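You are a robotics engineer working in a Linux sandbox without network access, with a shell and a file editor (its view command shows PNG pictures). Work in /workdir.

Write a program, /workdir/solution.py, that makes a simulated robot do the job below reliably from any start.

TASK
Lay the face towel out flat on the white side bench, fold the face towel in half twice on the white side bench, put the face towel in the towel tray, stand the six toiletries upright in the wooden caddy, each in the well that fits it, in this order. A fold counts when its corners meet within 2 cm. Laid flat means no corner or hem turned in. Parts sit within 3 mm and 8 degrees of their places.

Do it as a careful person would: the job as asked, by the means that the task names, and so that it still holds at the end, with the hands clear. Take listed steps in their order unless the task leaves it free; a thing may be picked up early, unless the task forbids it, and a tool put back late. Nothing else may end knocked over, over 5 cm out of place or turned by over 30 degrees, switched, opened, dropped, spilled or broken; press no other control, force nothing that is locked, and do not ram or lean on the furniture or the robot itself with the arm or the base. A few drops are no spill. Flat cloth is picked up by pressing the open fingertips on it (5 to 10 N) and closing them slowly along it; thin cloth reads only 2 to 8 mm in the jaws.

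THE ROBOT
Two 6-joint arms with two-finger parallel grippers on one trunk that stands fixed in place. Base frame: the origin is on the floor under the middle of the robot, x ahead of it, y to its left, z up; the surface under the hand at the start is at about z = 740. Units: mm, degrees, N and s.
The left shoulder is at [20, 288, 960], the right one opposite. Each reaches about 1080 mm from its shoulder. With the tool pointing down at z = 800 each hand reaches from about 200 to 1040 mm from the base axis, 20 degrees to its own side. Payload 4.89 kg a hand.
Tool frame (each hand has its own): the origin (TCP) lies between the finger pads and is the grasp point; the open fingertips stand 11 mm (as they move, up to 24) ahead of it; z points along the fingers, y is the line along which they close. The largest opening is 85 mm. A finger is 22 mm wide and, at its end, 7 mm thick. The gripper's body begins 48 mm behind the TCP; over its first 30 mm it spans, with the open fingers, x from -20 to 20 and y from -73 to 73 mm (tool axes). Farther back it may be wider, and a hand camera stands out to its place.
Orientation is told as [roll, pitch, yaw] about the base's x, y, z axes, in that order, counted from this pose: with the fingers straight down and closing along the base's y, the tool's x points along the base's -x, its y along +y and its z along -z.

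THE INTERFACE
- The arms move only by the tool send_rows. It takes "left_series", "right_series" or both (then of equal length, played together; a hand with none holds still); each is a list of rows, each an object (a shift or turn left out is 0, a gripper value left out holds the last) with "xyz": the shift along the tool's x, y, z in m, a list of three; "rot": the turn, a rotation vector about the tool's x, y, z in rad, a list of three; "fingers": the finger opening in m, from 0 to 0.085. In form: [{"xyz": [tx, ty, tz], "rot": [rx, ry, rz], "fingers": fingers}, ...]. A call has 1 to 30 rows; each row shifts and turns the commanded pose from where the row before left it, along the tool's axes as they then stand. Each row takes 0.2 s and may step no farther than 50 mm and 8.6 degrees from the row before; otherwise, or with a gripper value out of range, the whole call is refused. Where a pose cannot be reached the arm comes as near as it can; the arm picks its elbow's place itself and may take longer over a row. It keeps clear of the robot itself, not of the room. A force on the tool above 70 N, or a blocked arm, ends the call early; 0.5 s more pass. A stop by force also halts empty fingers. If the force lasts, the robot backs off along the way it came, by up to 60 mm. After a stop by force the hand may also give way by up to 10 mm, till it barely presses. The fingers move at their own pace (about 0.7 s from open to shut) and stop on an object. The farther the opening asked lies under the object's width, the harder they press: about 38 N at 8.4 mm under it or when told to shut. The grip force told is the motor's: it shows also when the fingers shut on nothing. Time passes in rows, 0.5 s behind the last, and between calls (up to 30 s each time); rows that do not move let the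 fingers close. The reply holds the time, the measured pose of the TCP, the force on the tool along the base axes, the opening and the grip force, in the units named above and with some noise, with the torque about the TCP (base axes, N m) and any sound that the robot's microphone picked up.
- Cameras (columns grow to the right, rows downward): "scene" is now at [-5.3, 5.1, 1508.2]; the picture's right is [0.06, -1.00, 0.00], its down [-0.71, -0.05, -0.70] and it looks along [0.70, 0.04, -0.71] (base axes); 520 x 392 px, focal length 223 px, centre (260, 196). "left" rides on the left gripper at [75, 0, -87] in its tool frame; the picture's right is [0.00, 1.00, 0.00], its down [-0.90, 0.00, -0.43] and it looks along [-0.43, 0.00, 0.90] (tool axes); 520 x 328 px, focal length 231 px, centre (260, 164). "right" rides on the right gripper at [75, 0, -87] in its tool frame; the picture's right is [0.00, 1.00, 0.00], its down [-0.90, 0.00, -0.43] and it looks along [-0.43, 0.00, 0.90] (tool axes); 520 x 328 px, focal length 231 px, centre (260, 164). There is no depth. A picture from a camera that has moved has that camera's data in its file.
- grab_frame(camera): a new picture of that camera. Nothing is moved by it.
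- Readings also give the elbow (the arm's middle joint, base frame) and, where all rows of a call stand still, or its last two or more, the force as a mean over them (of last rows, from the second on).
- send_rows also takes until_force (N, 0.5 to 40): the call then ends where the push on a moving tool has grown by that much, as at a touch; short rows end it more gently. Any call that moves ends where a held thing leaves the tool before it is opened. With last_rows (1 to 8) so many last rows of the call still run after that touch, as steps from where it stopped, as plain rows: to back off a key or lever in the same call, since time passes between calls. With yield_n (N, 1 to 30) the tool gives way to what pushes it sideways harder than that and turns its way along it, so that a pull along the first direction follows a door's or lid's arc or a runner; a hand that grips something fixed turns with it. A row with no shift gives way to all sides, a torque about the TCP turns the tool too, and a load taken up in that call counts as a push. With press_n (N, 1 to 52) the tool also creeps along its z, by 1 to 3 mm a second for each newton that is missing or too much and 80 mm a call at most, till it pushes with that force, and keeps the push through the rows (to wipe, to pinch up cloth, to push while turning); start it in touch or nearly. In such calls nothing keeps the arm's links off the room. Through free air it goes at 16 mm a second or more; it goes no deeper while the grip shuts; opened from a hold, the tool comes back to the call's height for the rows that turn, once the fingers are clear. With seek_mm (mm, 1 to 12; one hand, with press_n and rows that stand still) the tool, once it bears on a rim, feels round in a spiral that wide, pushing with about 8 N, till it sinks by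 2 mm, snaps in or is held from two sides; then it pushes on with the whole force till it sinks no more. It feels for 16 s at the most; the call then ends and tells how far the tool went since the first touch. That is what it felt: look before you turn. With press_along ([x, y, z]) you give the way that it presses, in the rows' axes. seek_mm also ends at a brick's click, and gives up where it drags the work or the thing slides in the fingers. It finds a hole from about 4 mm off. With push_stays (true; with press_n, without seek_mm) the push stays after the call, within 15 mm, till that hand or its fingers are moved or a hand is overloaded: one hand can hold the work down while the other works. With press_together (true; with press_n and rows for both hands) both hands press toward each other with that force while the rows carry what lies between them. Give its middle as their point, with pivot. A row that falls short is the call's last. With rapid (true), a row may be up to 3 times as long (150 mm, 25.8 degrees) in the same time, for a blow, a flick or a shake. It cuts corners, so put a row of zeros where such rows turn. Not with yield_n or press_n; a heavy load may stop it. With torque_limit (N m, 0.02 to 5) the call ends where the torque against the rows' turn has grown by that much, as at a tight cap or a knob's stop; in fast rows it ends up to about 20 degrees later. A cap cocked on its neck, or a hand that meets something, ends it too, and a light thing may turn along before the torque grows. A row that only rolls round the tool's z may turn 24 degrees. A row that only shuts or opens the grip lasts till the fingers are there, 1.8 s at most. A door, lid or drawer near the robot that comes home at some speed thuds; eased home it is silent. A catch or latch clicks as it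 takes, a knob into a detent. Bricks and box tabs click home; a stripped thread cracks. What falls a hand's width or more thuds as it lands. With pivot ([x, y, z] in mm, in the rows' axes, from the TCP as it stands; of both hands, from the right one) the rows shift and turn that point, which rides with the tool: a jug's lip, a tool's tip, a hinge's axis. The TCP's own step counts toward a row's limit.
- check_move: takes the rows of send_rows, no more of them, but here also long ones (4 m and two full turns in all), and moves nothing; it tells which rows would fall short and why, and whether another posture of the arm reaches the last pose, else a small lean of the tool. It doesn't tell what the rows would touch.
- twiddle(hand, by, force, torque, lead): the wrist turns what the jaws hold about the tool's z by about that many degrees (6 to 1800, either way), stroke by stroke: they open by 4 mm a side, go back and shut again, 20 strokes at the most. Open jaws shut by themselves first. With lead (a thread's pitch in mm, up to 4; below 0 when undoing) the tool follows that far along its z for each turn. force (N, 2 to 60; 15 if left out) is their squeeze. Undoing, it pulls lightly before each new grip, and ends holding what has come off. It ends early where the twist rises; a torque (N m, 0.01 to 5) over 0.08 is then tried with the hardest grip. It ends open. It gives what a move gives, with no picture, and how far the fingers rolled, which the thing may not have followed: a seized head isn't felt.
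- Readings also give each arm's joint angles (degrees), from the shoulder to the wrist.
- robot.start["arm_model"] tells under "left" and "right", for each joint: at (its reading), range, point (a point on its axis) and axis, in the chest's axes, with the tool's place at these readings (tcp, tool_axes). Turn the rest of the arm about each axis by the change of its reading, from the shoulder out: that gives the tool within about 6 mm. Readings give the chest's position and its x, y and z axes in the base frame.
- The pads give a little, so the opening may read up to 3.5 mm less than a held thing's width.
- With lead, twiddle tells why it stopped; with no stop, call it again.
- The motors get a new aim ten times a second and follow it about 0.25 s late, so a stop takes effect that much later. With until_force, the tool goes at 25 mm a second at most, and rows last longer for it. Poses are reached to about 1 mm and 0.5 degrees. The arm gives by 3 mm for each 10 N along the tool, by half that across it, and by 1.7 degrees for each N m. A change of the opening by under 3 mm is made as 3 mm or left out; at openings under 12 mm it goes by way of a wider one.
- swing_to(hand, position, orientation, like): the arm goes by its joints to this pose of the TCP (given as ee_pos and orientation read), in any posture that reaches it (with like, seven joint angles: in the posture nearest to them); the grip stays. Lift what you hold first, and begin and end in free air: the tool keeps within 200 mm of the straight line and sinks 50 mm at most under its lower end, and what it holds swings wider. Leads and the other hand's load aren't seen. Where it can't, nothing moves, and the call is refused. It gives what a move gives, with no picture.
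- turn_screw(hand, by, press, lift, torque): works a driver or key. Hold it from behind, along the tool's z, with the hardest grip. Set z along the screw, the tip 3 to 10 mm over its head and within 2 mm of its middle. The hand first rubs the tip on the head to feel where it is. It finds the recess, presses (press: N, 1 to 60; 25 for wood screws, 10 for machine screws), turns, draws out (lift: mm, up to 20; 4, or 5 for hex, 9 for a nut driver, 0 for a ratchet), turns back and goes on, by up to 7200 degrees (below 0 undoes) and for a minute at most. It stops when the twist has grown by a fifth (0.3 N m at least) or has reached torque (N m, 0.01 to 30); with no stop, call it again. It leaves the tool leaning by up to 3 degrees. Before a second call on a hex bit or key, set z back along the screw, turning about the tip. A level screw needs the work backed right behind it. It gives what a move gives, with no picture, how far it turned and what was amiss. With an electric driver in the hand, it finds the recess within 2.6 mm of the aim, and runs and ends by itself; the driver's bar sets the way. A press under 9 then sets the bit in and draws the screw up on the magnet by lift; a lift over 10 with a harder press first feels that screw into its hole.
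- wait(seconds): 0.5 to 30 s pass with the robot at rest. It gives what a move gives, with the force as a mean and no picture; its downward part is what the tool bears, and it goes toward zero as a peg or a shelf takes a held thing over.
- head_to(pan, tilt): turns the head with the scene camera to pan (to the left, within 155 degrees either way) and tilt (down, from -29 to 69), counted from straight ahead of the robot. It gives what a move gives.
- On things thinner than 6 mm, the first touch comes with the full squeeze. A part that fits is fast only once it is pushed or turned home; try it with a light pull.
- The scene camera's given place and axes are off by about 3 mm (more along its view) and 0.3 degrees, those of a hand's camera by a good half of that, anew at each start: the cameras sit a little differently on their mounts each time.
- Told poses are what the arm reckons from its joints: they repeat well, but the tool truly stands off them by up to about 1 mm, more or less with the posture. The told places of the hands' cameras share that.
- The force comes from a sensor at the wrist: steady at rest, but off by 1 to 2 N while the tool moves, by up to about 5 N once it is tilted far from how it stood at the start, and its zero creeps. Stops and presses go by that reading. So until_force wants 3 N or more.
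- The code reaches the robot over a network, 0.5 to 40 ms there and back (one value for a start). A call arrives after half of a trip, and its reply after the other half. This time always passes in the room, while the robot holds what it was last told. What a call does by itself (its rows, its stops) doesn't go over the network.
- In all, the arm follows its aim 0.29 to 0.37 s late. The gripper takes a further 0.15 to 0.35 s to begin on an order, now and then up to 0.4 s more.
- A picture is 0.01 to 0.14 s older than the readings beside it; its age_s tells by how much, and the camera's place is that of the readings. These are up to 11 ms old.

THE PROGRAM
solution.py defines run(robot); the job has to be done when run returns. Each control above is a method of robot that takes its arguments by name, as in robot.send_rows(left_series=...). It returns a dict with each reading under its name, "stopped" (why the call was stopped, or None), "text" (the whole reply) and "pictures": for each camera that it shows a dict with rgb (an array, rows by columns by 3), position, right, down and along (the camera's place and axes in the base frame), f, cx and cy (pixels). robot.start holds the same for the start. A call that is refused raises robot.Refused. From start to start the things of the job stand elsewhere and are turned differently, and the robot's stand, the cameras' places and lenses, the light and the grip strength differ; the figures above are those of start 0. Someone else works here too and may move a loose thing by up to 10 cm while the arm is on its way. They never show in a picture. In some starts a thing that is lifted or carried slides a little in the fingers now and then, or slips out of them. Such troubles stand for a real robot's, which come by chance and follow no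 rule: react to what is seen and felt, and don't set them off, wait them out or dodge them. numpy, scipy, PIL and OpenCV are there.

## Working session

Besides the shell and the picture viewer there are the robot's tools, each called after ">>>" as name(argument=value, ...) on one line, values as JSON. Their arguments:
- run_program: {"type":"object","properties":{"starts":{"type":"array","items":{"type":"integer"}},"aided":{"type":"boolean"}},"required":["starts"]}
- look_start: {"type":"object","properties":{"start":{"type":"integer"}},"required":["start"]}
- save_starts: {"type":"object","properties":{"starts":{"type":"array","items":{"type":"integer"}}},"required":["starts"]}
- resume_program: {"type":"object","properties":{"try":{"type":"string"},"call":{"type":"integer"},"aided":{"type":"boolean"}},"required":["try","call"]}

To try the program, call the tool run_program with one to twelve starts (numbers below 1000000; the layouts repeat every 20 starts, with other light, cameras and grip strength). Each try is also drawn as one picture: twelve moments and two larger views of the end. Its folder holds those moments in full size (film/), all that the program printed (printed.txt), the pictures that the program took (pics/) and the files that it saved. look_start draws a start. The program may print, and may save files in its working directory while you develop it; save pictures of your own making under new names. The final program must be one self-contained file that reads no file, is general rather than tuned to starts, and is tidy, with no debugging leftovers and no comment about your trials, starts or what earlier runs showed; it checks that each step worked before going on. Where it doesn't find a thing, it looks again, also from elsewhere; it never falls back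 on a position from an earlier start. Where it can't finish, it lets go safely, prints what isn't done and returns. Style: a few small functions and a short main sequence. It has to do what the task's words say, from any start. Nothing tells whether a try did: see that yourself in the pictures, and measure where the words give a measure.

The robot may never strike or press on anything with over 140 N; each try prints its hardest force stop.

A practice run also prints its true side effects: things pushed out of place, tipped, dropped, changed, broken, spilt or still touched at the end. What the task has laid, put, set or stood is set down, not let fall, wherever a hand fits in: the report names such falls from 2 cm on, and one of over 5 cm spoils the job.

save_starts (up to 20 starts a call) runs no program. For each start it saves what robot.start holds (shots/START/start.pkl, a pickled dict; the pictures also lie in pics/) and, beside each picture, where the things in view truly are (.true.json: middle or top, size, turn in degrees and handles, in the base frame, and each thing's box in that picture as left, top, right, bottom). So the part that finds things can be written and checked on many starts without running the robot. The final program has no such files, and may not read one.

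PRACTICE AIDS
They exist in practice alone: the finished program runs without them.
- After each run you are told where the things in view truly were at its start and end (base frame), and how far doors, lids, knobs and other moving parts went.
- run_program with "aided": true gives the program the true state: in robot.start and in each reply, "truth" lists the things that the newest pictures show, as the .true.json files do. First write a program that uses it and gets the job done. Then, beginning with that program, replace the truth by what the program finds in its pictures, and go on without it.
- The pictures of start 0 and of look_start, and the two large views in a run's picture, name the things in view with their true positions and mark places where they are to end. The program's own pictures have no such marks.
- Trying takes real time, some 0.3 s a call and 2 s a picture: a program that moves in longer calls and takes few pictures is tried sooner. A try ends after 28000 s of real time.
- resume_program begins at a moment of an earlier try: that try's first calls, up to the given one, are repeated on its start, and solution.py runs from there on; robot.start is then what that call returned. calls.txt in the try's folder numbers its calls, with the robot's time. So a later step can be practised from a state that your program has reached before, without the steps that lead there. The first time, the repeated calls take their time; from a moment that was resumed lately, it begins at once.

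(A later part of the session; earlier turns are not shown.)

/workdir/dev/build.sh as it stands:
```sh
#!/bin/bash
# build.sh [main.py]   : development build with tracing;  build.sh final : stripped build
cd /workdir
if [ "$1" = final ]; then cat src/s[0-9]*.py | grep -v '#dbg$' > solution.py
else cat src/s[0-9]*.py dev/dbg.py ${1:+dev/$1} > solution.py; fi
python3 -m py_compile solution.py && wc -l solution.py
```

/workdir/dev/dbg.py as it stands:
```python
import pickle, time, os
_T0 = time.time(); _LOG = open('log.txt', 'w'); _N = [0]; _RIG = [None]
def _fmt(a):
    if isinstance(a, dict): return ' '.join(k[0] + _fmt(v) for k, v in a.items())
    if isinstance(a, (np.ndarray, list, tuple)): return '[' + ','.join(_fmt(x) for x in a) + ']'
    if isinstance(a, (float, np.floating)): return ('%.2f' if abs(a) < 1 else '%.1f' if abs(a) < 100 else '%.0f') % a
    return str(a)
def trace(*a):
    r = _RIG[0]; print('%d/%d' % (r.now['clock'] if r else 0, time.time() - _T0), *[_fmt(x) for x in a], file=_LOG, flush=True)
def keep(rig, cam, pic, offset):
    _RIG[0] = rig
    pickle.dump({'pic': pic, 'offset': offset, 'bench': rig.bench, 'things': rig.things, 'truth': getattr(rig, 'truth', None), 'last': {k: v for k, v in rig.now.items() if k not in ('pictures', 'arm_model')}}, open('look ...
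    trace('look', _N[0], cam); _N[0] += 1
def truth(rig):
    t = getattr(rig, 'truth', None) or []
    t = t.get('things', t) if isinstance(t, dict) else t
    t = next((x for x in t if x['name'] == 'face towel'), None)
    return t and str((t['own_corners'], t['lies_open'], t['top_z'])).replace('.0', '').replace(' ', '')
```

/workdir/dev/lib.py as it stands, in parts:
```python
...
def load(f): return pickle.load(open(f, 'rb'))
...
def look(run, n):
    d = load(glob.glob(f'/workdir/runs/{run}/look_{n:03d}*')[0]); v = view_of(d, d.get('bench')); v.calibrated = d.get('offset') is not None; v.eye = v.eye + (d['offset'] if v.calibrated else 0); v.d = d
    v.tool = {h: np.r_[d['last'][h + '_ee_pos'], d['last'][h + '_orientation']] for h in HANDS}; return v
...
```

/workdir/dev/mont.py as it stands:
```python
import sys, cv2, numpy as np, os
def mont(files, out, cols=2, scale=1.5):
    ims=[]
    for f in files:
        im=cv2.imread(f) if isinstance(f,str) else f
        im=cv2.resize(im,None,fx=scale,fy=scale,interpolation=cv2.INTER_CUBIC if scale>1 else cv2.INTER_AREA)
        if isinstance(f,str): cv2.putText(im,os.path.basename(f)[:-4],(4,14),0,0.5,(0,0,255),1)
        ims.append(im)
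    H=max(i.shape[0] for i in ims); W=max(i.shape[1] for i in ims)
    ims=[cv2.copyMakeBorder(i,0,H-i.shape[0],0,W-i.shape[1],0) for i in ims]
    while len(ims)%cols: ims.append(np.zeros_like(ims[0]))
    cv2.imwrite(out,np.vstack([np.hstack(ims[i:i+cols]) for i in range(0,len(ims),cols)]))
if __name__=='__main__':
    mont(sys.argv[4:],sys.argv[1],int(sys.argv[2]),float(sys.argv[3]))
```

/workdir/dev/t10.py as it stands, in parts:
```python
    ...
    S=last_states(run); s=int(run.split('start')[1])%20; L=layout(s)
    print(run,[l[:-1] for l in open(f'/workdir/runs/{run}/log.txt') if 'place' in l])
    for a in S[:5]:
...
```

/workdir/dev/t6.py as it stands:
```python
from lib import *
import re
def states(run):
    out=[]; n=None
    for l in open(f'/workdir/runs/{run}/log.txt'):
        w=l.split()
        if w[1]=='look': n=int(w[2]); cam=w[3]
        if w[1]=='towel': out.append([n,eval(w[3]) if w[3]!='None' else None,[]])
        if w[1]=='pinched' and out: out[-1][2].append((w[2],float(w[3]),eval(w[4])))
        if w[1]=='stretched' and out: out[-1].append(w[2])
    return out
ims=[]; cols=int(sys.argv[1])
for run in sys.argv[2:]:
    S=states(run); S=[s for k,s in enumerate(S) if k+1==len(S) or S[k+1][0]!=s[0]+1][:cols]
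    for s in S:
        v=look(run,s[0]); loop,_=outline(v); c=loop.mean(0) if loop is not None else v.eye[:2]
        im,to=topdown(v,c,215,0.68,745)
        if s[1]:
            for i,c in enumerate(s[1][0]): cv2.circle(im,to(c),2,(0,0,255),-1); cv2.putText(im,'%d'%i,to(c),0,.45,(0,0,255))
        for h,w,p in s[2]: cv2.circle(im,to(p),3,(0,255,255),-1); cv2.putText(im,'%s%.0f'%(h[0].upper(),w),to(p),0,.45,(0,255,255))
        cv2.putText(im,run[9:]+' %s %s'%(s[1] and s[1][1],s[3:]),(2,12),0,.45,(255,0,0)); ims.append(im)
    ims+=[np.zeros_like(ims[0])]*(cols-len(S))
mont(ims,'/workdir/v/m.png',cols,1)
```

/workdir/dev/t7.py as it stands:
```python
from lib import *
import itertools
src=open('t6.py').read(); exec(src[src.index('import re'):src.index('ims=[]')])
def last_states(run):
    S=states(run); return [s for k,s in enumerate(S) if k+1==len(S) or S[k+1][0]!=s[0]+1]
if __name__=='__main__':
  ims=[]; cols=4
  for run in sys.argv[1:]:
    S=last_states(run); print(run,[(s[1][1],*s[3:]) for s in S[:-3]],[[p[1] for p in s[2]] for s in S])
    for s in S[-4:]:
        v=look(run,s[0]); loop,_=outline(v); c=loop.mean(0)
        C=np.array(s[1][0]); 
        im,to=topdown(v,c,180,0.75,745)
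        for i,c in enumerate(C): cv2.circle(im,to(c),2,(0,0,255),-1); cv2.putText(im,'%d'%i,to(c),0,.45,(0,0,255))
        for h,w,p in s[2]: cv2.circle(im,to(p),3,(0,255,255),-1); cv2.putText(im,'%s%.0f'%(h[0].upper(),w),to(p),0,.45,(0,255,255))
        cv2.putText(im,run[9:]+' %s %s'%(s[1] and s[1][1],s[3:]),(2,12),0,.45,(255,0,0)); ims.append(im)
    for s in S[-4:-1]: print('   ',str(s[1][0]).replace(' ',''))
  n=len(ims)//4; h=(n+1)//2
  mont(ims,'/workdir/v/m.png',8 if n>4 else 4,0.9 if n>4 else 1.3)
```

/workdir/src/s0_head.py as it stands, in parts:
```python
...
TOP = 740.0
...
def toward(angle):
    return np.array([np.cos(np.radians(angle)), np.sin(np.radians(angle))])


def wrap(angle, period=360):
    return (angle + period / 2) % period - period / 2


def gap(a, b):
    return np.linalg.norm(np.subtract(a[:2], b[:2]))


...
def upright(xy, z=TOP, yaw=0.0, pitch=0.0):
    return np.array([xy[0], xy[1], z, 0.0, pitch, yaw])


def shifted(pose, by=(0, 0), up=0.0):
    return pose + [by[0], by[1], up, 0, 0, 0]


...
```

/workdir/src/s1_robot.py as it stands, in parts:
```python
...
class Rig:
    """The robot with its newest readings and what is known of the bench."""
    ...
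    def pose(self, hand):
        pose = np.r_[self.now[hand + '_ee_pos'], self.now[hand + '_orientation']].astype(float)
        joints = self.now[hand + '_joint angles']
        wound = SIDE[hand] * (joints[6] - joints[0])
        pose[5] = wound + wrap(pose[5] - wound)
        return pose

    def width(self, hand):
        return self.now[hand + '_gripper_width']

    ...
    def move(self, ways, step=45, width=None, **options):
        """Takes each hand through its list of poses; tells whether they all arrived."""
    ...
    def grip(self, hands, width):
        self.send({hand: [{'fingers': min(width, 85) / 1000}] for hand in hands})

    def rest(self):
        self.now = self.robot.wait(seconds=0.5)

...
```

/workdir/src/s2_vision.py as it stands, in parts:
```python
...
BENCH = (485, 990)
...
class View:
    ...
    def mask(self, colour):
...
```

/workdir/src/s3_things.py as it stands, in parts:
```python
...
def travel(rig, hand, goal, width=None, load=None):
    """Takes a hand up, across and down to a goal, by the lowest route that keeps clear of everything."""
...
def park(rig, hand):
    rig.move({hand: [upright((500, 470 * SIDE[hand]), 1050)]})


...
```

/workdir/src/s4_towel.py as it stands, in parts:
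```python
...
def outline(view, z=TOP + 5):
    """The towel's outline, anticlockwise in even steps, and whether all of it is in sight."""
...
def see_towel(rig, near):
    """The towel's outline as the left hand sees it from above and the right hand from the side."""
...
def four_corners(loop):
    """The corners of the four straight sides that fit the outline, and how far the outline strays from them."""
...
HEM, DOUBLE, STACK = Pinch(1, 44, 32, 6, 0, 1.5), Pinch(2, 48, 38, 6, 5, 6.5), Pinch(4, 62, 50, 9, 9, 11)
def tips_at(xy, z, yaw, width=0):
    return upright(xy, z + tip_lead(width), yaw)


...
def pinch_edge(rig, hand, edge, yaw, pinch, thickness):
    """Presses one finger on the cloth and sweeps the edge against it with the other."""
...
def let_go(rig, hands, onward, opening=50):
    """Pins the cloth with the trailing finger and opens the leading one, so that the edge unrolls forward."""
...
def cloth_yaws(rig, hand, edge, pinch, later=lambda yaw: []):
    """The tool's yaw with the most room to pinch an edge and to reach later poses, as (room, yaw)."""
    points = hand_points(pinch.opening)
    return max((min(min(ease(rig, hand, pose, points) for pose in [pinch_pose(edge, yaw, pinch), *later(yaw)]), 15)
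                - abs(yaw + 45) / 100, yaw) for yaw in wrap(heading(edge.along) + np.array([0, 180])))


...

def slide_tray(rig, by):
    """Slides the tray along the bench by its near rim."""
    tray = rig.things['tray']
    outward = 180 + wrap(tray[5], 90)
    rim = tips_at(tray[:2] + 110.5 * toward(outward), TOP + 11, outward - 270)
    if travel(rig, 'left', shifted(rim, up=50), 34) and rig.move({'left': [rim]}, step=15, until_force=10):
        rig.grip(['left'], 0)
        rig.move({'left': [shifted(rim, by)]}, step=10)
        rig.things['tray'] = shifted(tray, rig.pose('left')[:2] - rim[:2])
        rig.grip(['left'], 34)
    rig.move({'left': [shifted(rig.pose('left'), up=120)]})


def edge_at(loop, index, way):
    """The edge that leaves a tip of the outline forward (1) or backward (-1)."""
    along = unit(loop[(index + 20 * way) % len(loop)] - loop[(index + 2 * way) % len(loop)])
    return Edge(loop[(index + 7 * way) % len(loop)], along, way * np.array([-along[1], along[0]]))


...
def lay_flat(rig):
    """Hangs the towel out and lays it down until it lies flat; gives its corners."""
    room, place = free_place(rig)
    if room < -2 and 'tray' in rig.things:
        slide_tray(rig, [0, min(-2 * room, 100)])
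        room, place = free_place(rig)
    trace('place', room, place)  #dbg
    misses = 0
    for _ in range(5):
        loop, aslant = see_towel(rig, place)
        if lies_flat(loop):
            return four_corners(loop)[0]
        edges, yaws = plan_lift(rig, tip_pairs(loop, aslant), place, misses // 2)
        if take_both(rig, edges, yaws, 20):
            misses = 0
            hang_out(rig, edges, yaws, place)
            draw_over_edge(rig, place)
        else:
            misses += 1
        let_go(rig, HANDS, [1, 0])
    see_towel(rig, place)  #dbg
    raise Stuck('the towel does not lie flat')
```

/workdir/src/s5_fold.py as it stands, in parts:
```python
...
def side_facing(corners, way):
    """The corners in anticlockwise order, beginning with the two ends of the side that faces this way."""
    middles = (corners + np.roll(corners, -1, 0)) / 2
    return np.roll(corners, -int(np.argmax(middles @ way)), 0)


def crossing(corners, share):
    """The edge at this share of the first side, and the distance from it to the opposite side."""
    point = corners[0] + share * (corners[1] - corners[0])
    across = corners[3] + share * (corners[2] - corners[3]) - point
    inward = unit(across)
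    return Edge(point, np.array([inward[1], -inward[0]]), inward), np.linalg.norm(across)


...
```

View /workdir/v/m.png

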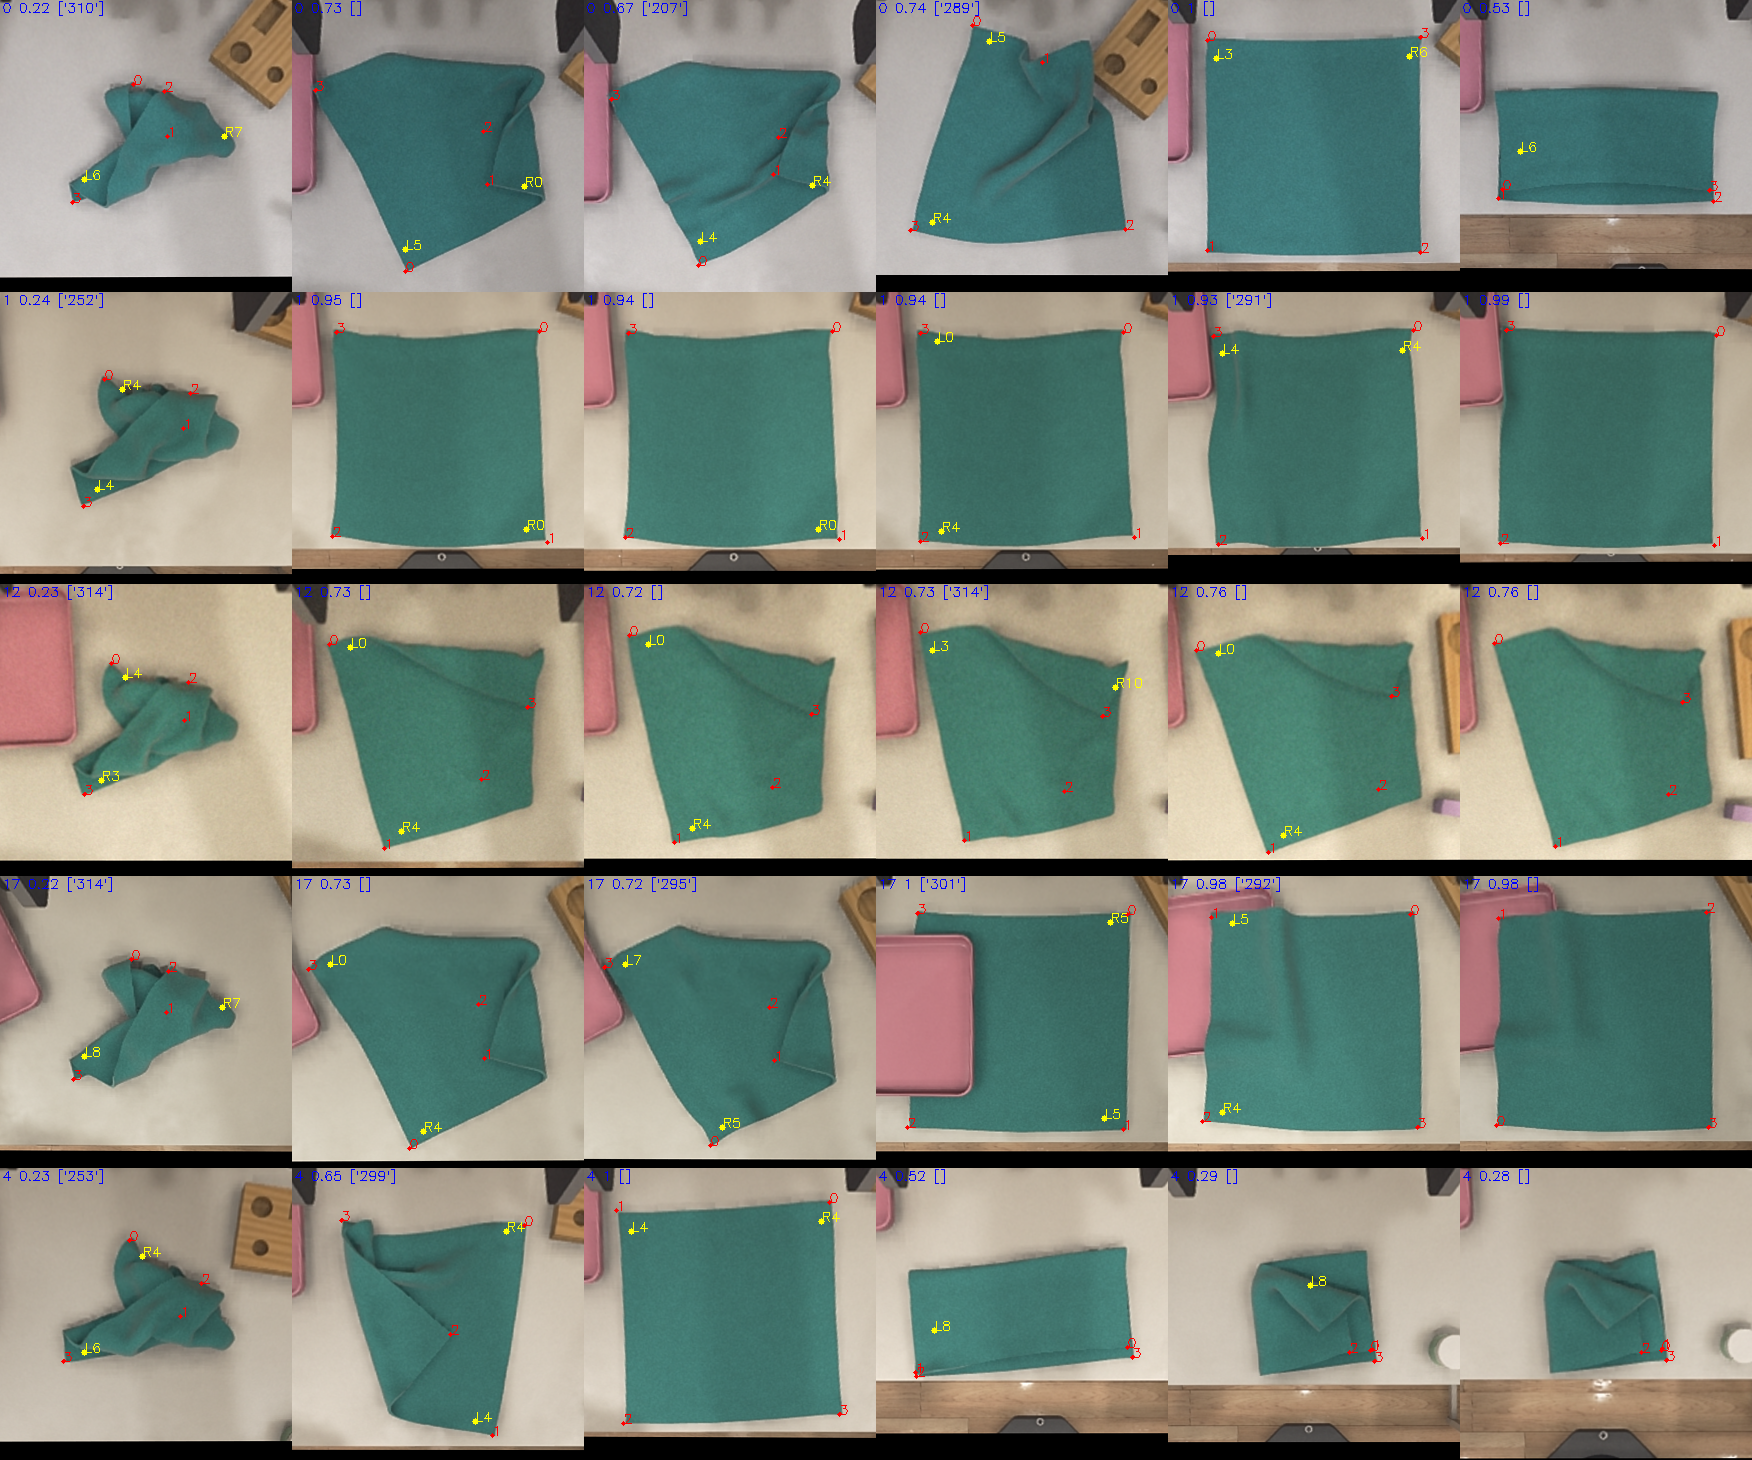

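```bash
cd /workdir/runs && cut -c1-190 016_start12/log.txt | sed -n 1,100p
```

```text
0/1 look 0 scene
2/4 move None l[725,320,1080,0.00,10.0,0.00] r[725,-140,1080,0.00,10.0,0.00] l[-0.40,-0.70,0.00] r[0.10,-0.90,1.2]
2/5 look 1 left
2/6 look 2 right
2/6 bench [794,96.6,740,0.00,0.00,0.40]
4/8 move None l[723,256,1080,0.00,10.0,0.00] r[726,-204,1080,0.00,10.0,0.00] l[-0.15,1.4,0.00] r[-0.04,1.9,-1.1]
4/9 look 3 left
4/10 look 4 right
4/10 find mask jar [0.23,[869,-315,740,0.00,0.00,0.00]]
4/10 find face soap [0.49,[648,-150,740,0.00,0.00,83.3]]
4/10 find balm stick [0.42,[644,-359,740,0.00,0.00,0.00]]
4/10 find face oil [0.49,[736,-307,740,0.00,0.00,24.3]]
4/10 find mask brush [0.70,[661,-232,740,0.00,0.00,0.00]]
4/10 find toner bottle [0.42,[596,-241,740,0.00,0.00,0.00]]
4/10 find caddy [0.81,[830,-197,740,0.00,0.00,185]]
4/10 find tray [0,None]
8/14 move None l[782,427,1080,0.00,10.0,0.00] r[785,-63.5,1080,2.7,4.6,0.34] l[0.53,-1.6,-0.40] r[0.63,-1.8,0.60]
8/15 look 5 left
8/16 look 6 right
8/16 find mask jar [0.35,[870,-314,740,0.00,0.00,0.00]]
8/16 find face soap [0.63,[650,-148,740,0.00,0.00,81.7]]
8/16 find balm stick [0.47,[645,-358,740,0.00,0.00,0.00]]
8/16 find face oil [0.29,[738,-306,740,0.00,0.00,25.9]]
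8/16 find mask brush [0.48,[662,-231,740,0.00,0.00,0.00]]
8/16 find toner bottle [0,None]
8/16 find caddy [0.80,[831,-196,740,0.00,0.00,185]]
8/16 find tray [0.84,[845,384,740,0.00,0.00,3.0]]
8/16 travel 61.2 1
12/20 move None l[845,384,950,0.00,0.00,-75.0] l[-0.50,0.98,-0.10]
13/23 look 7 left
13/23 find tray [0.88,[847,382,740,0.00,0.00,2.9]]
13/23 travel 102 1
15/26 move None l[845,384,950,0.00,0.00,0.00] l[-0.00,-0.52,-0.30]
16/28 look 8 left
16/28 find tray [0.90,[846,383,740,0.00,0.00,3.0]]
16/28 travel 102 1
19/31 move None l[845,384,950,0.00,0.00,75.0] l[-0.20,0.68,-0.20]
20/33 look 9 left
20/33 find tray [0,None]
20/33 travel 14.3 1
23/37 move None r[831,-196,900,0.00,0.00,-75.0] r[0.23,1.4,0.10]
24/40 look 10 right
24/40 find caddy [0.85,[830,-197,740,0.00,0.00,185]]
24/40 travel 74.4 1
27/43 move None r[831,-196,900,0.00,0.00,0.00] r[0.13,0.46,0.70]
28/45 look 11 right
28/45 find caddy [0.88,[831,-196,740,0.00,0.00,185]]
28/45 travel 74.6 1
30/48 move None r[831,-196,900,0.00,0.00,75.0] r[0.03,0.46,-1.0]
32/50 look 12 right
32/50 find caddy [0.80,[831,-196,740,0.00,0.00,185]]
32/50 calibrate right [2.3,0.48,-5.0,831,-196] [0.02,0.05,-0.14,0.02,-0.08,-0.07,-0.04,0.03,0.22]
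32/50 place 4.3 [721,82.1]
35/53 move None l[761,82.1,1090,0.00,10.0,0.00] r[761,-238,1090,0.00,10.0,0.00] l[0.15,-0.90,-0.30] r[-0.05,-1.2,0.10]
36/55 look 13 left
36/55 towel True ([[858,218,745],[775,111,744],[831,105,747],[665,258,743]],0.23,799)
37/56 move None l[772,168,1130,0.00,6.0,0.00] r[772,-152,1130,0.00,6.0,0.00] l[0.45,0.54,0.00] r[0.05,0.24,0.10]
38/57 look 14 left
38/57 towel True ([[858,218,745],[775,111,744],[831,105,747],[665,258,743]],0.23,799)
38/58 look 15 right
38/58 flat? [91.3,88.5,226,299] 50.6
38/58 pair 0.55 18.6 [849,209] [759,35.0] l-128 r7.2
38/58 pair 0.62 18.8 [849,209] [781,43.2] l-128 r-129
38/58 pair 0.77 19.0 [849,209] [822,89.1] l-128 r-96.3
38/58 pair 0.39 5.3 [719,262] [822,89.1] l-57.6 r-96.3
38/58 pair 0.78 -16.3 [843,229] [719,262] l-11.2 r-57.6
38/58 pair 1.1 3.7 [843,229] [678,267] l-11.2 r12.5
38/58 pair 0.25 19.3 [696,269] [744,55.3] l11.7 r-71.3
38/58 pair 0.32 19.3 [696,269] [757,35.4] l11.7 r-43.0
38/58 pair 0.62 19.4 [666,248] [744,55.3] l-70.3 r-71.3
38/58 pair 0.76 19.3 [666,248] [757,35.4] l-70.3 r-43.0
38/58 pair 0.80 18.1 [666,248] [807,72.6] l-70.3 r31.2
42/62 move None l[843,459,930,0.00,0.00,-11.2] r[678,37.0,930,0.00,0.00,12.5] l[0.37,0.92,0.60] r[0.64,-0.07,0.70]
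42/62 travel -1.2 1
44/65 move None r[680,257,832,0.00,0.00,12.5] r[-0.53,-0.11,-0.66]
45/67 look 16 right
45/67 edge [6.0,6.0,6.0,5.5,5.5,5.0,5.0,5.0,5.0]
46/69 move None r[681,252,782,0.00,0.00,12.5] r[1.1,-0.14,-0.06]
50/78 pinched right 3.1 [686,233,771,0.10,0.00,12.7] [-0.10,2.4,5.5] None
52/83 move None r[676,231,776,1.6,-25.0,12.4] r[0.32,-1.6,-3.9]
52/83 travel 110 1
54/87 move None l[841,219,832,0.00,0.00,-11.2] l[-0.49,-0.17,0.04]
55/90 look 17 left
55/90 edge [3.0,2.5,2.5,2.0,2.0,2.0,2.0,2.0,2.0]
56/93 move None l[841,217,782,0.00,0.00,-11.2] l[0.50,-0.11,0.24]
60/106 pinched left 3.7 [838,197,771,-0.20,-0.30,-11.2] [1.0,-0.10,6.1] None
64/124 move None l[661,160,1095,-0.00,-0.00,90.0] r[661,4.0,1095,0.00,-0.00,90.0] l[0.34,0.08,-3.6] r[-1.6,0.61,0.80]
69/146 move None l[661,240,1095,0.00,0.00,90.0] r[661,-75.4,1095,0.00,0.00,90.0] l[0.04,-0.10,0.10] r[-0.16,0.60,-1.3]
69/146 stretched 314 [0.10,-0.80,-0.70] [-0.10,1.2,-0.40] 3.1 3.1
74/161 move None l[851,237,774,0.00,0.00,90.0] r[851,-73.0,774,0.00,0.00,90.1] l[2.4,-0.05,1.6] r[-0.36,-1.4,0.27]
77/168 opened l[876,237,773,-0.20,-0.10,89.8] r[874,-74.2,772,0.20,0.10,90.1] l[0.20,-0.20,-0.60] r[-0.50,-0.10,-0.20]
78/171 move None l[876,237,893,-0.20,-0.10,89.8] r[874,-74.2,892,0.20,0.10,90.1] l[0.20,-0.30,0.00] r[-0.60,-0.10,-0.10]
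82/175 move None l[761,82.1,1090,0.00,10.0,0.00] r[761,-238,1090,0.00,10.0,0.00] l[-0.25,0.60,0.20] r[0.15,1.4,-0.40]
83/177 look 18 left
83/177 towel True ([[870,252,748],[570,170,743],[671,28,743],[778,-39,761]],0.73,770)
83/178 look 19 right
83/178 flat? [222,311,328,226] 8.8
83/178 pair 0.80 15.0 [649,-46.6] [848,-63.2] l0.64 r-10.4
83/178 pair 3.8 19.6 [874,241] [855,-47.3] l-74.5 r-82.3
83/178 pair 4.6 -1.3 [855,250] [584,177] l19.4 r18.5
```

View /workdir/runs/016_start17/film.png

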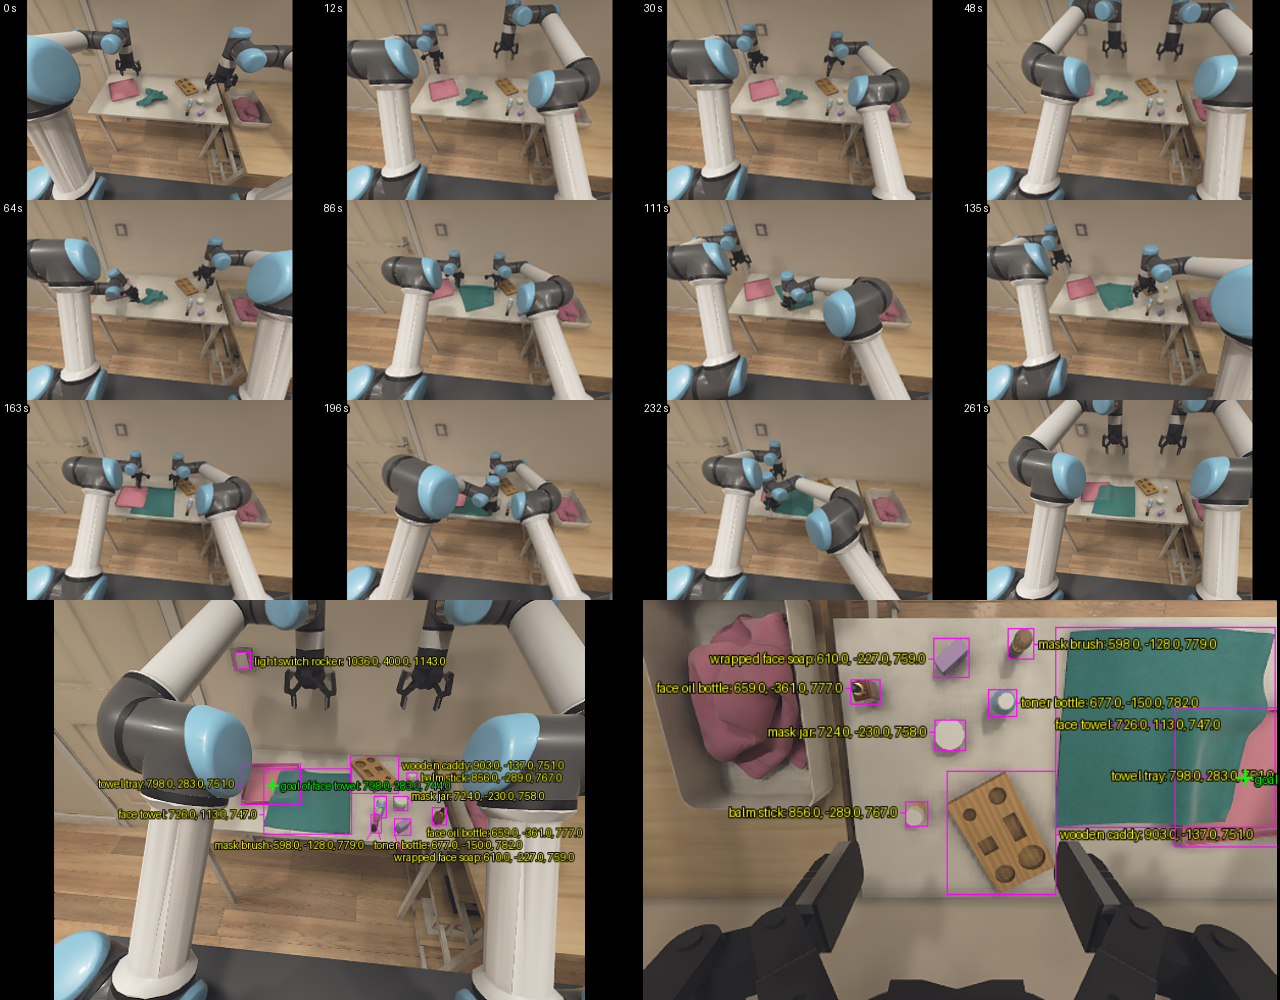

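```bash
cd /workdir/dev && python3 t7.py 016_start3 016_start18 016_start19 016_start4
```

```text
016_start3 [(0.24, '314'), (0.94, '308'), (1,)] [[3.5, 4.8], [4.5, 3.2], [4.5, 5.6], [8.8], [14.4], []]
    [[808,-94,743],[822,219,745],[506,238,743],[494,-81,745]]
    [[489,-79,751],[513,230,758],[509,239,743],[493,-79,743]]
    [[490,-97,749],[500,-97,758],[494,-82,762],[494,-98,743]]
016_start18 [(0.24, '269'), (0.67, '281'), (0.85, '294'), (0.99,)] [[6.7, 3.6], [6.0, 4.3], [5.5, 5.5], [3.1, 4.1], [9.6], [12.7], []]
    [[524,-77,743],[834,-75,754],[836,237,752],[521,240,744]]
    [[524,-77,743],[541,-76,751],[546,236,752],[527,240,744]]
    [[525,-87,743],[542,-86,750],[550,-82,757],[526,-72,756]]
016_start19 [(0.24, '253'), (0.86, '290'), (1,)] [[4.5, 3.8], [3.8, 3.8], [4.5, 3.2], [10.2], [11.5], []]
    [[842,215,746],[842,-98,752],[526,-99,743],[525,220,743]]
    [[527,214,752],[542,-99,750],[529,-100,743],[527,218,743]]
    [[530,-100,752],[541,-107,749],[528,-108,743],[534,-94,759]]
016_start4 [(0.23, '253'), (0.65, '299'), (1,)] [[6.5, 4.4], [3.7, 4.1], [4.1, 3.7], [7.5], [7.5], []]
    [[840,-85,751],[828,228,743],[515,218,743],[528,-101,746]]
    [[551,-96,751],[513,215,758],[507,214,743],[535,-103,745]]
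    [[552,-100,750],[554,-103,757],[549,-70,764],[536,-107,744]]
```

View /workdir/v/m.png

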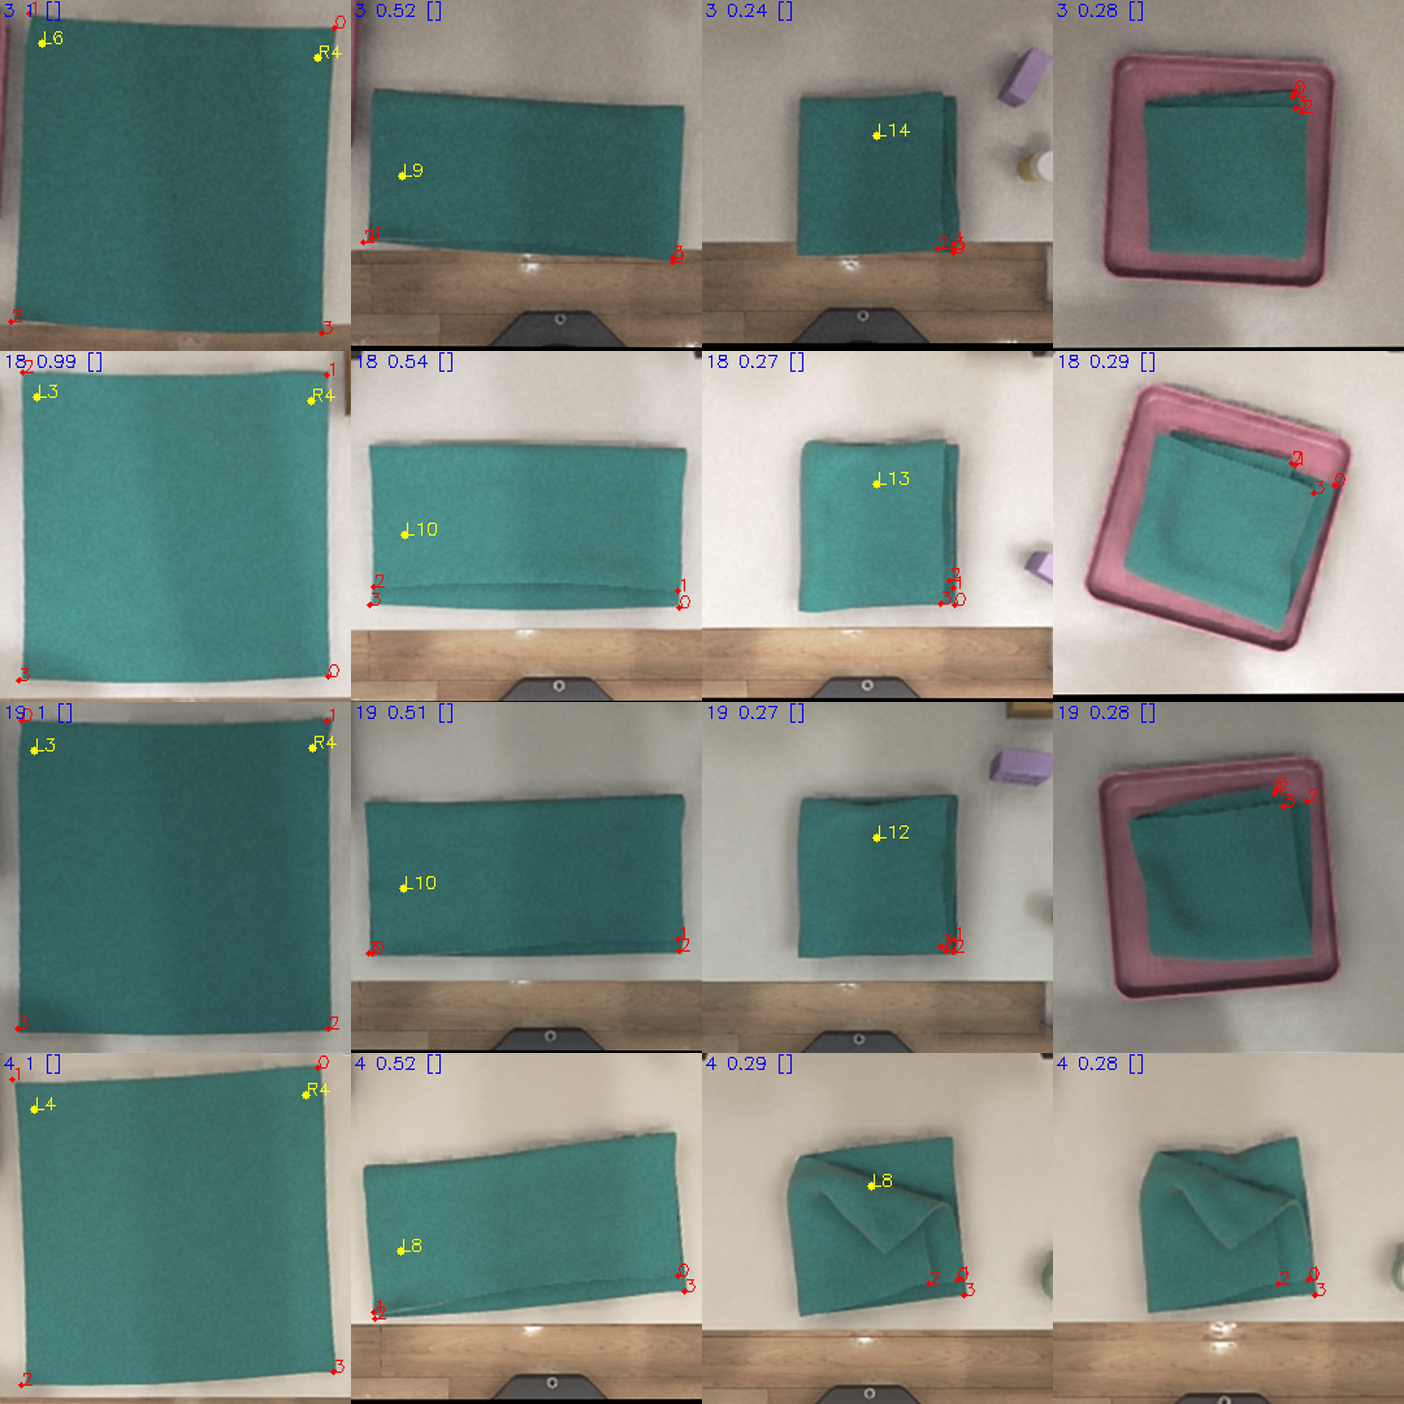

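```bash
cd /workdir/runs && for s in 3 18 19 4 0; do echo == $s; awk '/flat\?/{buf=""} {buf=buf"\n"$0} / strip /{print buf; exit}' 016_start$s/log.txt | grep -E 'edge|pinched|before|opened|towel' | cut -c1-170;  awk '/flat\?/{buf=""} {buf=buf"\n"$0} / strip /{print buf; exit}' 016_start$s/log.txt | grep -A1 before | tail -1 | cut -c1-150; done; grep -n "" 016_start19/calls.txt | sed -n 108,146p | cut -c1-110
```

```text
== 3
137/282 edge [-3.0,-3.0,-3.0,-2.5,-2.5,-2.5,-2.5,-2.5,-2.0]
142/293 pinched right 4.5 [777,-77.0,767,0.30,0.10,-92.3] [1.2,-0.40,5.7] None
145/303 edge [-3.0,-3.0,-3.5,-3.5,-3.5,-4.0,-4.0,-4.5,-4.5]
151/320 pinched left 5.6 [792,206,768,0.20,-0.10,-92.4] [1.1,0.40,6.8] None
156/340 edge [4.5,4.5,4.5,4.5,5.0,5.0,5.0,5.5,5.5]
156/341 edge [2.0,1.5,1.5,1.5,1.5,1.5,1.5,1.5,1.5]
156/341 before ([[555,-86,776],[567,229,775],[510,239,743],[494,-80,745]],0.52,789)
160/355 opened l[522,216,780,0.00,-0.20,-92.0] r[506,-67.4,780,0.10,0.00,-92.2] l[0.00,0.60,-0.50] r[0.60,0.00,0.60]
166/363 towel True ([[489,-79,751],[513,230,758],[509,239,743],[493,-79,743]],0.52,759)
157/347 move None l[544,217,781,0.00,0.00,-92.4] r[529,-67.8,781,0.00,0.00,-92.2] l[-0.16,-0.87,-0.03] r[-0.01,-0.38,0.07]
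== 18
176/388 edge [-4.0,-4.0,-4.5,-4.5,-4.5,-4.5,-4.5,-4.5,-4.5]
181/398 pinched left 3.1 [811,222,768,0.40,-0.10,-89.7] [1.6,0.40,6.5] None
184/408 edge [0.00,-0.50,-0.50,-1.0,-1.0,-1.5,-1.5,-1.5,-1.5]
189/424 pinched right 4.1 [807,-59.7,768,0.20,0.10,-89.8] [1.6,0.70,5.7] None
193/439 edge [10.5,11.0,11.0,11.5,11.0,11.5,11.5,11.5,11.5]
193/439 edge [3.5,3.5,3.0,3.0,3.0,3.0,3.0,3.0,3.0]
193/439 before ([[527,-78,743],[584,-76,788],[578,237,786],[527,240,744]],0.56,788)
197/450 opened l[539,220,780,0.30,-0.10,-89.7] r[536,-62.7,779,0.30,-0.40,-89.8] l[-0.40,-0.80,-0.10] r[0.00,-0.20,0.00]
203/458 towel True ([[524,-77,743],[541,-76,751],[546,236,752],[527,240,744]],0.54,759)
195/444 move None l[562,221,781,0.00,0.00,-89.8] r[559,-62.4,781,0.00,0.00,-89.7] l[0.12,-0.43,-0.73] r[-0.48,-0.10,0.17]
== 19
142/269 edge [-3.5,-4.0,-4.0,-4.0,-4.0,-3.5,-3.5,-3.5,-3.5]
147/283 pinched right 4.5 [814,-83.1,767,0.30,0.20,-89.7] [1.4,0.10,5.9] None
151/297 edge [-0.50,-0.50,-0.50,-0.50,-0.50,-0.50,0.00,0.00,0.00]
157/317 pinched left 3.2 [811,202,768,0.20,0.10,-90.1] [0.90,-0.70,6.1] None
161/332 edge [6.0,5.5,6.0,6.0,6.0,6.0,6.5,6.0,6.5]
161/333 edge [9.5,9.5,9.5,9.5,9.5,9.5,9.5,10.0,10.0]
161/333 before ([[582,211,787],[584,-100,790],[531,-101,743],[530,219,743]],0.53,790)
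165/343 opened l[536,202,780,0.10,0.00,-89.6] r[542,-86.9,779,0.00,-0.30,-89.3] l[-0.10,-0.20,0.60] r[0.30,0.50,0.20]
171/350 towel True ([[527,214,752],[542,-99,750],[529,-100,743],[527,218,743]],0.51,759)
163/337 move None l[560,203,781,0.00,0.00,-89.9] r[566,-87.1,781,0.00,0.00,-89.5] l[0.19,-0.13,-0.33] r[0.10,0.01,-0.53]
== 4
136/272 edge [-3.5,-3.5,-3.5,-3.5,-3.5,-3.5,-3.5,-4.0,-4.0]
141/287 pinched left 4.1 [798,205,768,0.20,-0.20,-88.0] [2.6,-0.40,5.2] None
145/301 edge [-0.50,-0.50,-0.50,-1.0,-1.0,-1.0,-1.0,-1.0,-1.0]
151/321 pinched right 3.7 [812,-74.2,768,0.40,-0.30,-87.4] [0.80,0.20,4.7] None
155/336 edge [5.5,5.0,5.5,5.0,5.0,5.5,5.0,5.5,5.0]
155/337 edge [6.0,6.0,6.0,6.5,6.0,6.5,6.0,6.5,6.0]
155/337 before ([[588,-96,785],[572,221,774],[514,215,743],[535,-103,746]],0.53,788)
159/348 opened l[527,198,780,0.10,-0.30,-88.6] r[544,-86.5,780,-0.20,-0.10,-87.4] l[0.30,0.00,-0.60] r[-0.40,-0.10,-0.10]
164/353 towel True ([[551,-96,751],[513,215,758],[507,214,743],[535,-103,745]],0.52,760)
156/341 move None l[550,199,781,0.00,0.00,-88.3] r[567,-86.5,781,0.00,0.00,-87.4] l[0.02,0.05,0.37] r[-0.17,0.46,-0.33]
== 0
207/473 edge [-2.0,-2.0,-2.0,-2.0,-2.0,-2.0,-2.0,-1.5,-1.0]
212/485 pinched left 2.8 [853,271,768,0.30,0.10,-89.9] [2.3,-1.2,6.3] None
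215/494 edge [-4.5,-4.5,-4.5,-4.0,-4.5,-4.0,-4.0,-4.0,-4.0]
220/508 pinched right 5.9 [856,-12.0,768,0.10,0.20,-89.9] [1.5,-0.40,6.6] None
224/524 edge [10.0,10.5,10.5,11.0,11.0,11.0,11.0,11.5,11.0]
224/525 edge [7.5,7.5,7.5,7.5,7.5,7.5,7.5,7.0,7.0]
224/525 before ([[624,282,788],[576,288,754],[573,-29,743],[627,-23,789]],0.54,789)
228/536 opened l[584,270,776,-0.20,0.10,-89.5] r[583,-12.4,774,0.00,0.10,-89.9] l[0.50,-0.20,0.40] r[0.40,-0.10,0.50]
234/543 towel True ([[587,282,751],[574,287,755],[570,-29,743],[586,-23,753]],0.53,760)
226/529 move None l[608,270,781,0.00,0.00,-89.6] r[607,-12.2,781,0.00,0.00,-90.0] l[0.23,0.40,0.17] r[-0.05,-0.41,-0.03]
108:108 171.3 s grab_frame
109:109 171.3 s grab_frame
110:110 173.2 s send_rows
111:111 175.2 s send_rows
112:112 176.3 s wait
113:113 176.3 s grab_frame
114:114 178.0 s send_rows
115:115 181.7 s send_rows
116:116 185.1 s send_rows
117:117 186.1 s wait
118:118 186.1 s grab_frame
119:119 187.4 s send_rows
120:120 190.0 s send_rows
121:121 191.6 s send_rows
122:122 193.2 s send_rows
123:123 194.3 s wait
124:124 194.3 s grab_frame
125:125 194.3 s grab_frame
126:126 197.4 s send_rows
127:127 200.0 s send_rows
128:128 201.4 s send_rows
129:129 203.3 s send_rows
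130:130 204.5 s send_rows
131:131 205.7 s send_rows
132:132 207.3 s send_rows
133:133 209.6 s send_rows
134:134 210.6 s wait
135:135 210.6 s grab_frame
136:136 211.9 s send_rows
137:137 216.7 s send_rows
138:138 223.1 s send_rows
139:139 225.7 s send_rows
140:140 227.3 s send_rows
141:141 230.5 s send_rows
142:142 231.5 s wait
143:143 231.6 s grab_frame
144:144 231.6 s grab_frame
```

```bash
cd /workdir && cat dev/layouts.py | head -30; for s in 3 18 19; do grep -n "stack" runs/016_start$s/log.txt | cut -c1-40; done; grep -B1 -A1 "189\.[0-9] s grab" runs/016_start3/calls.txt | head -3;  grep -B1 -A1 "227\.[0-9] s grab" runs/016_start18/calls.txt | head -3; cat runs/016_start19/pics/*true.json 2>/dev/null | head -5; python3 -c "
import pickle,glob
d=pickle.load(open(sorted(glob.glob('runs/016_start19/look_*'))[4],'rb')); print(str(d['truth'])[:900])"
```

```text
import json, numpy as np
def layout(s):
    th={}
    for c in ['scene','left','right']:
        for t in json.load(open(f'/workdir/shots/{s}/pics/000_{c}.true.json'))['things']:
            th.setdefault(t['name'],t)
    p=th['pink pyjama shorts']['centre']
    th['bench']=(round((p[0]+126)/50)*50-2.5, p[1]+606)
    return th
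ITEMS=['toner bottle','face oil bottle','mask brush','mask jar','wrapped face soap','balm stick']
def rect(c,sx,sy,yaw,n=30):
    a=np.radians(yaw); R=np.array([[np.cos(a),-np.sin(a)],[np.sin(a),np.cos(a)]])
    t=np.linspace(-.5,.5,n); P=np.concatenate([np.c_[t*sx,0*t+k*sy] for k in(-.5,.5)]+[np.c_[0*t+k*sx,t*sy] for k in(-.5,.5)])
    return P@R.T+np.array(c[:2])
174:189/420 stack [[494,-103],[655,-99.0
210:227/517 stack [[528,-87.3],[692,-88.
177:194/400 stack [[528,-110],[688,-109]
120 189.5 s wait
121 189.5 s grab_frame
122 189.5 s grab_frame
142 227.8 s wait
143 227.8 s grab_frame
144 227.8 s grab_frame
[{'name': 'face towel', 'centre': [765.0, 71.0, 765.0], 'corners': [[678.0, 178.0, 770.0], [735.0, -34.0, 756.0], [812.0, 10.0, 749.0], [855.0, 131.0, 766.0]], 'top_z': 805.0, 'own_corners': [[869.0, 120.0, 744.0], [766.0, 39.0, 743.0], [812.0, 10.0, 749.0], [678.0, 178.0, 770.0]], 'lies_open': 0.23}, {'name': 'white side bench', 'top': [747.0, 40.0, 740.0], 'size': [990.0, 485.0], 'yaw': 90.0}, {'name': 'towel tray', 'top': [777.0, 300.0, 744.0], 'size': [219.0, 219.0], 'yaw': -85.0}, {'name': 'wooden caddy', 'centre': [828.0, -260.0, 751.0], 'size': [200.0, 118.0, 22.0], 'yaw': -90.0, 'tilt': 0, 'foot_top_z': [740.0, 762.0]}, {'name': 'toner bottle', 'centre': [782.0, -404.0, 782.0], 'size': [36.0, 36.0, 84.0], 'yaw': 18.0, 'tilt': 0, 'foot_top_z': [740.0, 824.0]}, {'name': 'face oil bottle', 'centre': [663.0, -301.0, 777.0], 'size': [28.0, 28.0, 75.0], 'yaw': -178.0, 'tilt': 0, 'foot_
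```

```bash
cd /workdir && python3 - <<'E'
import re
p='src/s4_towel.py'; s=open(p).read()
a=s.index('def slide_tray'); b=s.index('def edge_at')
s=s[:a]+'''def slide_tray(rig, goal):
    """Slides the tray along the bench by its near rim."""
    def rim(tray):
        return tips_at(tray[:2] - 110.5 * toward(wrap(tray[5], 90)), TOP + 11, wrap(tray[5], 90) - 90)

    start = rim(rig.things['tray'])
    if travel(rig, 'left', shifted(start, up=50), 34) and rig.move({'left': [start]}, step=15, until_force=10):
        rig.grip(['left'], 0)
        if rig.move({'left': [rim(goal)]}, step=15):
            rig.things['tray'] = goal
        rig.grip(['left'], 34)
    rig.move({'left': [shifted(rig.pose('left'), up=120)]})


'''+s[b:]
s=s.replace("slide_tray(rig, [0, min(-2 * room, 100)])","slide_tray(rig, shifted(rig.things['tray'], [0, min(-2 * room, 100)]))")
open(p,'w').write(s)
E
cat >> dev/dbg.py <<'E'
TRUE = {'toner bottle': 'toner bottle', 'face oil bottle': 'face oil', 'mask brush': 'mask brush', 'mask jar': 'mask jar', 'wrapped face soap': 'face soap', 'balm stick': 'balm stick', 'wooden caddy': 'caddy', 'towel tray': 'tray'}
def from_truth(rig):
    t = rig.truth; t = t.get('things', t) if isinstance(t, dict) else t
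    for x in t:
        c = x.get('centre') or x.get('top')
        if x['name'] in TRUE: rig.things[TRUE[x['name']]] = upright(c, yaw=x['yaw'])
        if x['name'] == 'white side bench': rig.bench = upright(c)
        if x['name'] == 'pink pyjama shorts': rig.bench = upright((round((c[0] + 126) / 50) * 50 - 2.5, c[1] + 606))
def resumed(robot):
    rig = Rig(robot); rig.rest(); _RIG[0] = rig
    for cam in ('scene', 'left', 'right'): rig.look(cam); from_truth(rig)
    return rig
def note(rig, text, cam='right'):
    rig.look(cam); trace('NOTE', _N[0] - 1, text, truth(rig), rig.pose('left'), rig.width('left'))
E
cat > dev/m_x.py <<'E'
def run(robot):
    rig = resumed(robot)
    corners, stray = four_corners(outline(rig.look('left'))[0]); note(rig, 'start', 'left')
    edge, length = crossing(side_facing(corners, [0, 1]), 0.5)
    front = rig.bench[0] - BENCH[0] / 2
    tray = upright((max(edge.point[0], front + 112), edge.point[1] + 45 + 112))
    park(rig, 'right')
    slide_tray(rig, tray)
    rig.move({'right': [upright((front - 60, edge.point[1] - 90), 830, 25, -45)]})
    yaw = cloth_yaws(rig, 'left', edge, STACK)[1]
    ok = pinch_edge(rig, 'left', edge, yaw, STACK, 24); note(rig, 'pinched')
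    end = tray[:2] + [0, length / 2 - STACK.depth + 5]
    start = rig.pose('left')
    way = [tips_at(start[:2] + [0, 10], TOP + 25, yaw), tips_at(start[:2] + [0, 50], TOP + 50, yaw)]
    rig.move({'left': way}, step=15); note(rig, 'raised')
    rig.move({'left': [tips_at(end - [0, 70], TOP + 45, yaw)]}, step=15); note(rig, 'over')
    rig.move({'left': [tips_at(end - [0, 15], TOP + 35, yaw), tips_at(end, TOP + 20, yaw)]}, step=15); note(rig, 'there')
    let_go(rig, ['left'], [0, 1], 60); note(rig, 'free')
    see_towel(rig, tray[:2]); note(rig, 'end', 'left')
E
dev/build.sh m_x.py
cat > dev/n1.py <<'E'
from lib import *
ims=[]; cols=0
for run in sys.argv[1:]:
    print(run); n=0
    for l in open(f'/workdir/runs/{run}/log.txt'):
        w=l.split()
        if w[1]!='NOTE': continue
        t=eval(w[4]); C=np.array(t[0]) if t else None
        print('  ',w[3],w[4].split(']],')[0][2:], 'spread',None if C is None else round(max(gap(a,b) for a in C for b in C)),' '.join(w[5:]))
        v=look(run,int(w[2])); m=v.mask('teal'); ys,xs=np.nonzero(cv2.erode(m.astype(np.uint8),np.ones((3,3))))
        cx,cy=(xs.min()+xs.max())/2,(ys.min()+ys.max())/2; k=min(290/(np.ptp(xs)+30),220/(np.ptp(ys)+30))
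        im=cv2.warpAffine(v.rgb[...,::-1],np.array([[k,0,145-k*cx],[0,k,110-k*cy]]),(290,220),flags=cv2.INTER_CUBIC)
        im=np.clip((im/255.)**0.8*1.15*255,0,255).astype(np.uint8)
        cv2.putText(im,w[3],(2,12),0,.45,(0,0,255)); ims.append(im); n+=1
    cols=max(cols,n)
mont(ims,'/workdir/v/m.png',min(cols,7),1)
E
```

```text
1222 solution.py
```

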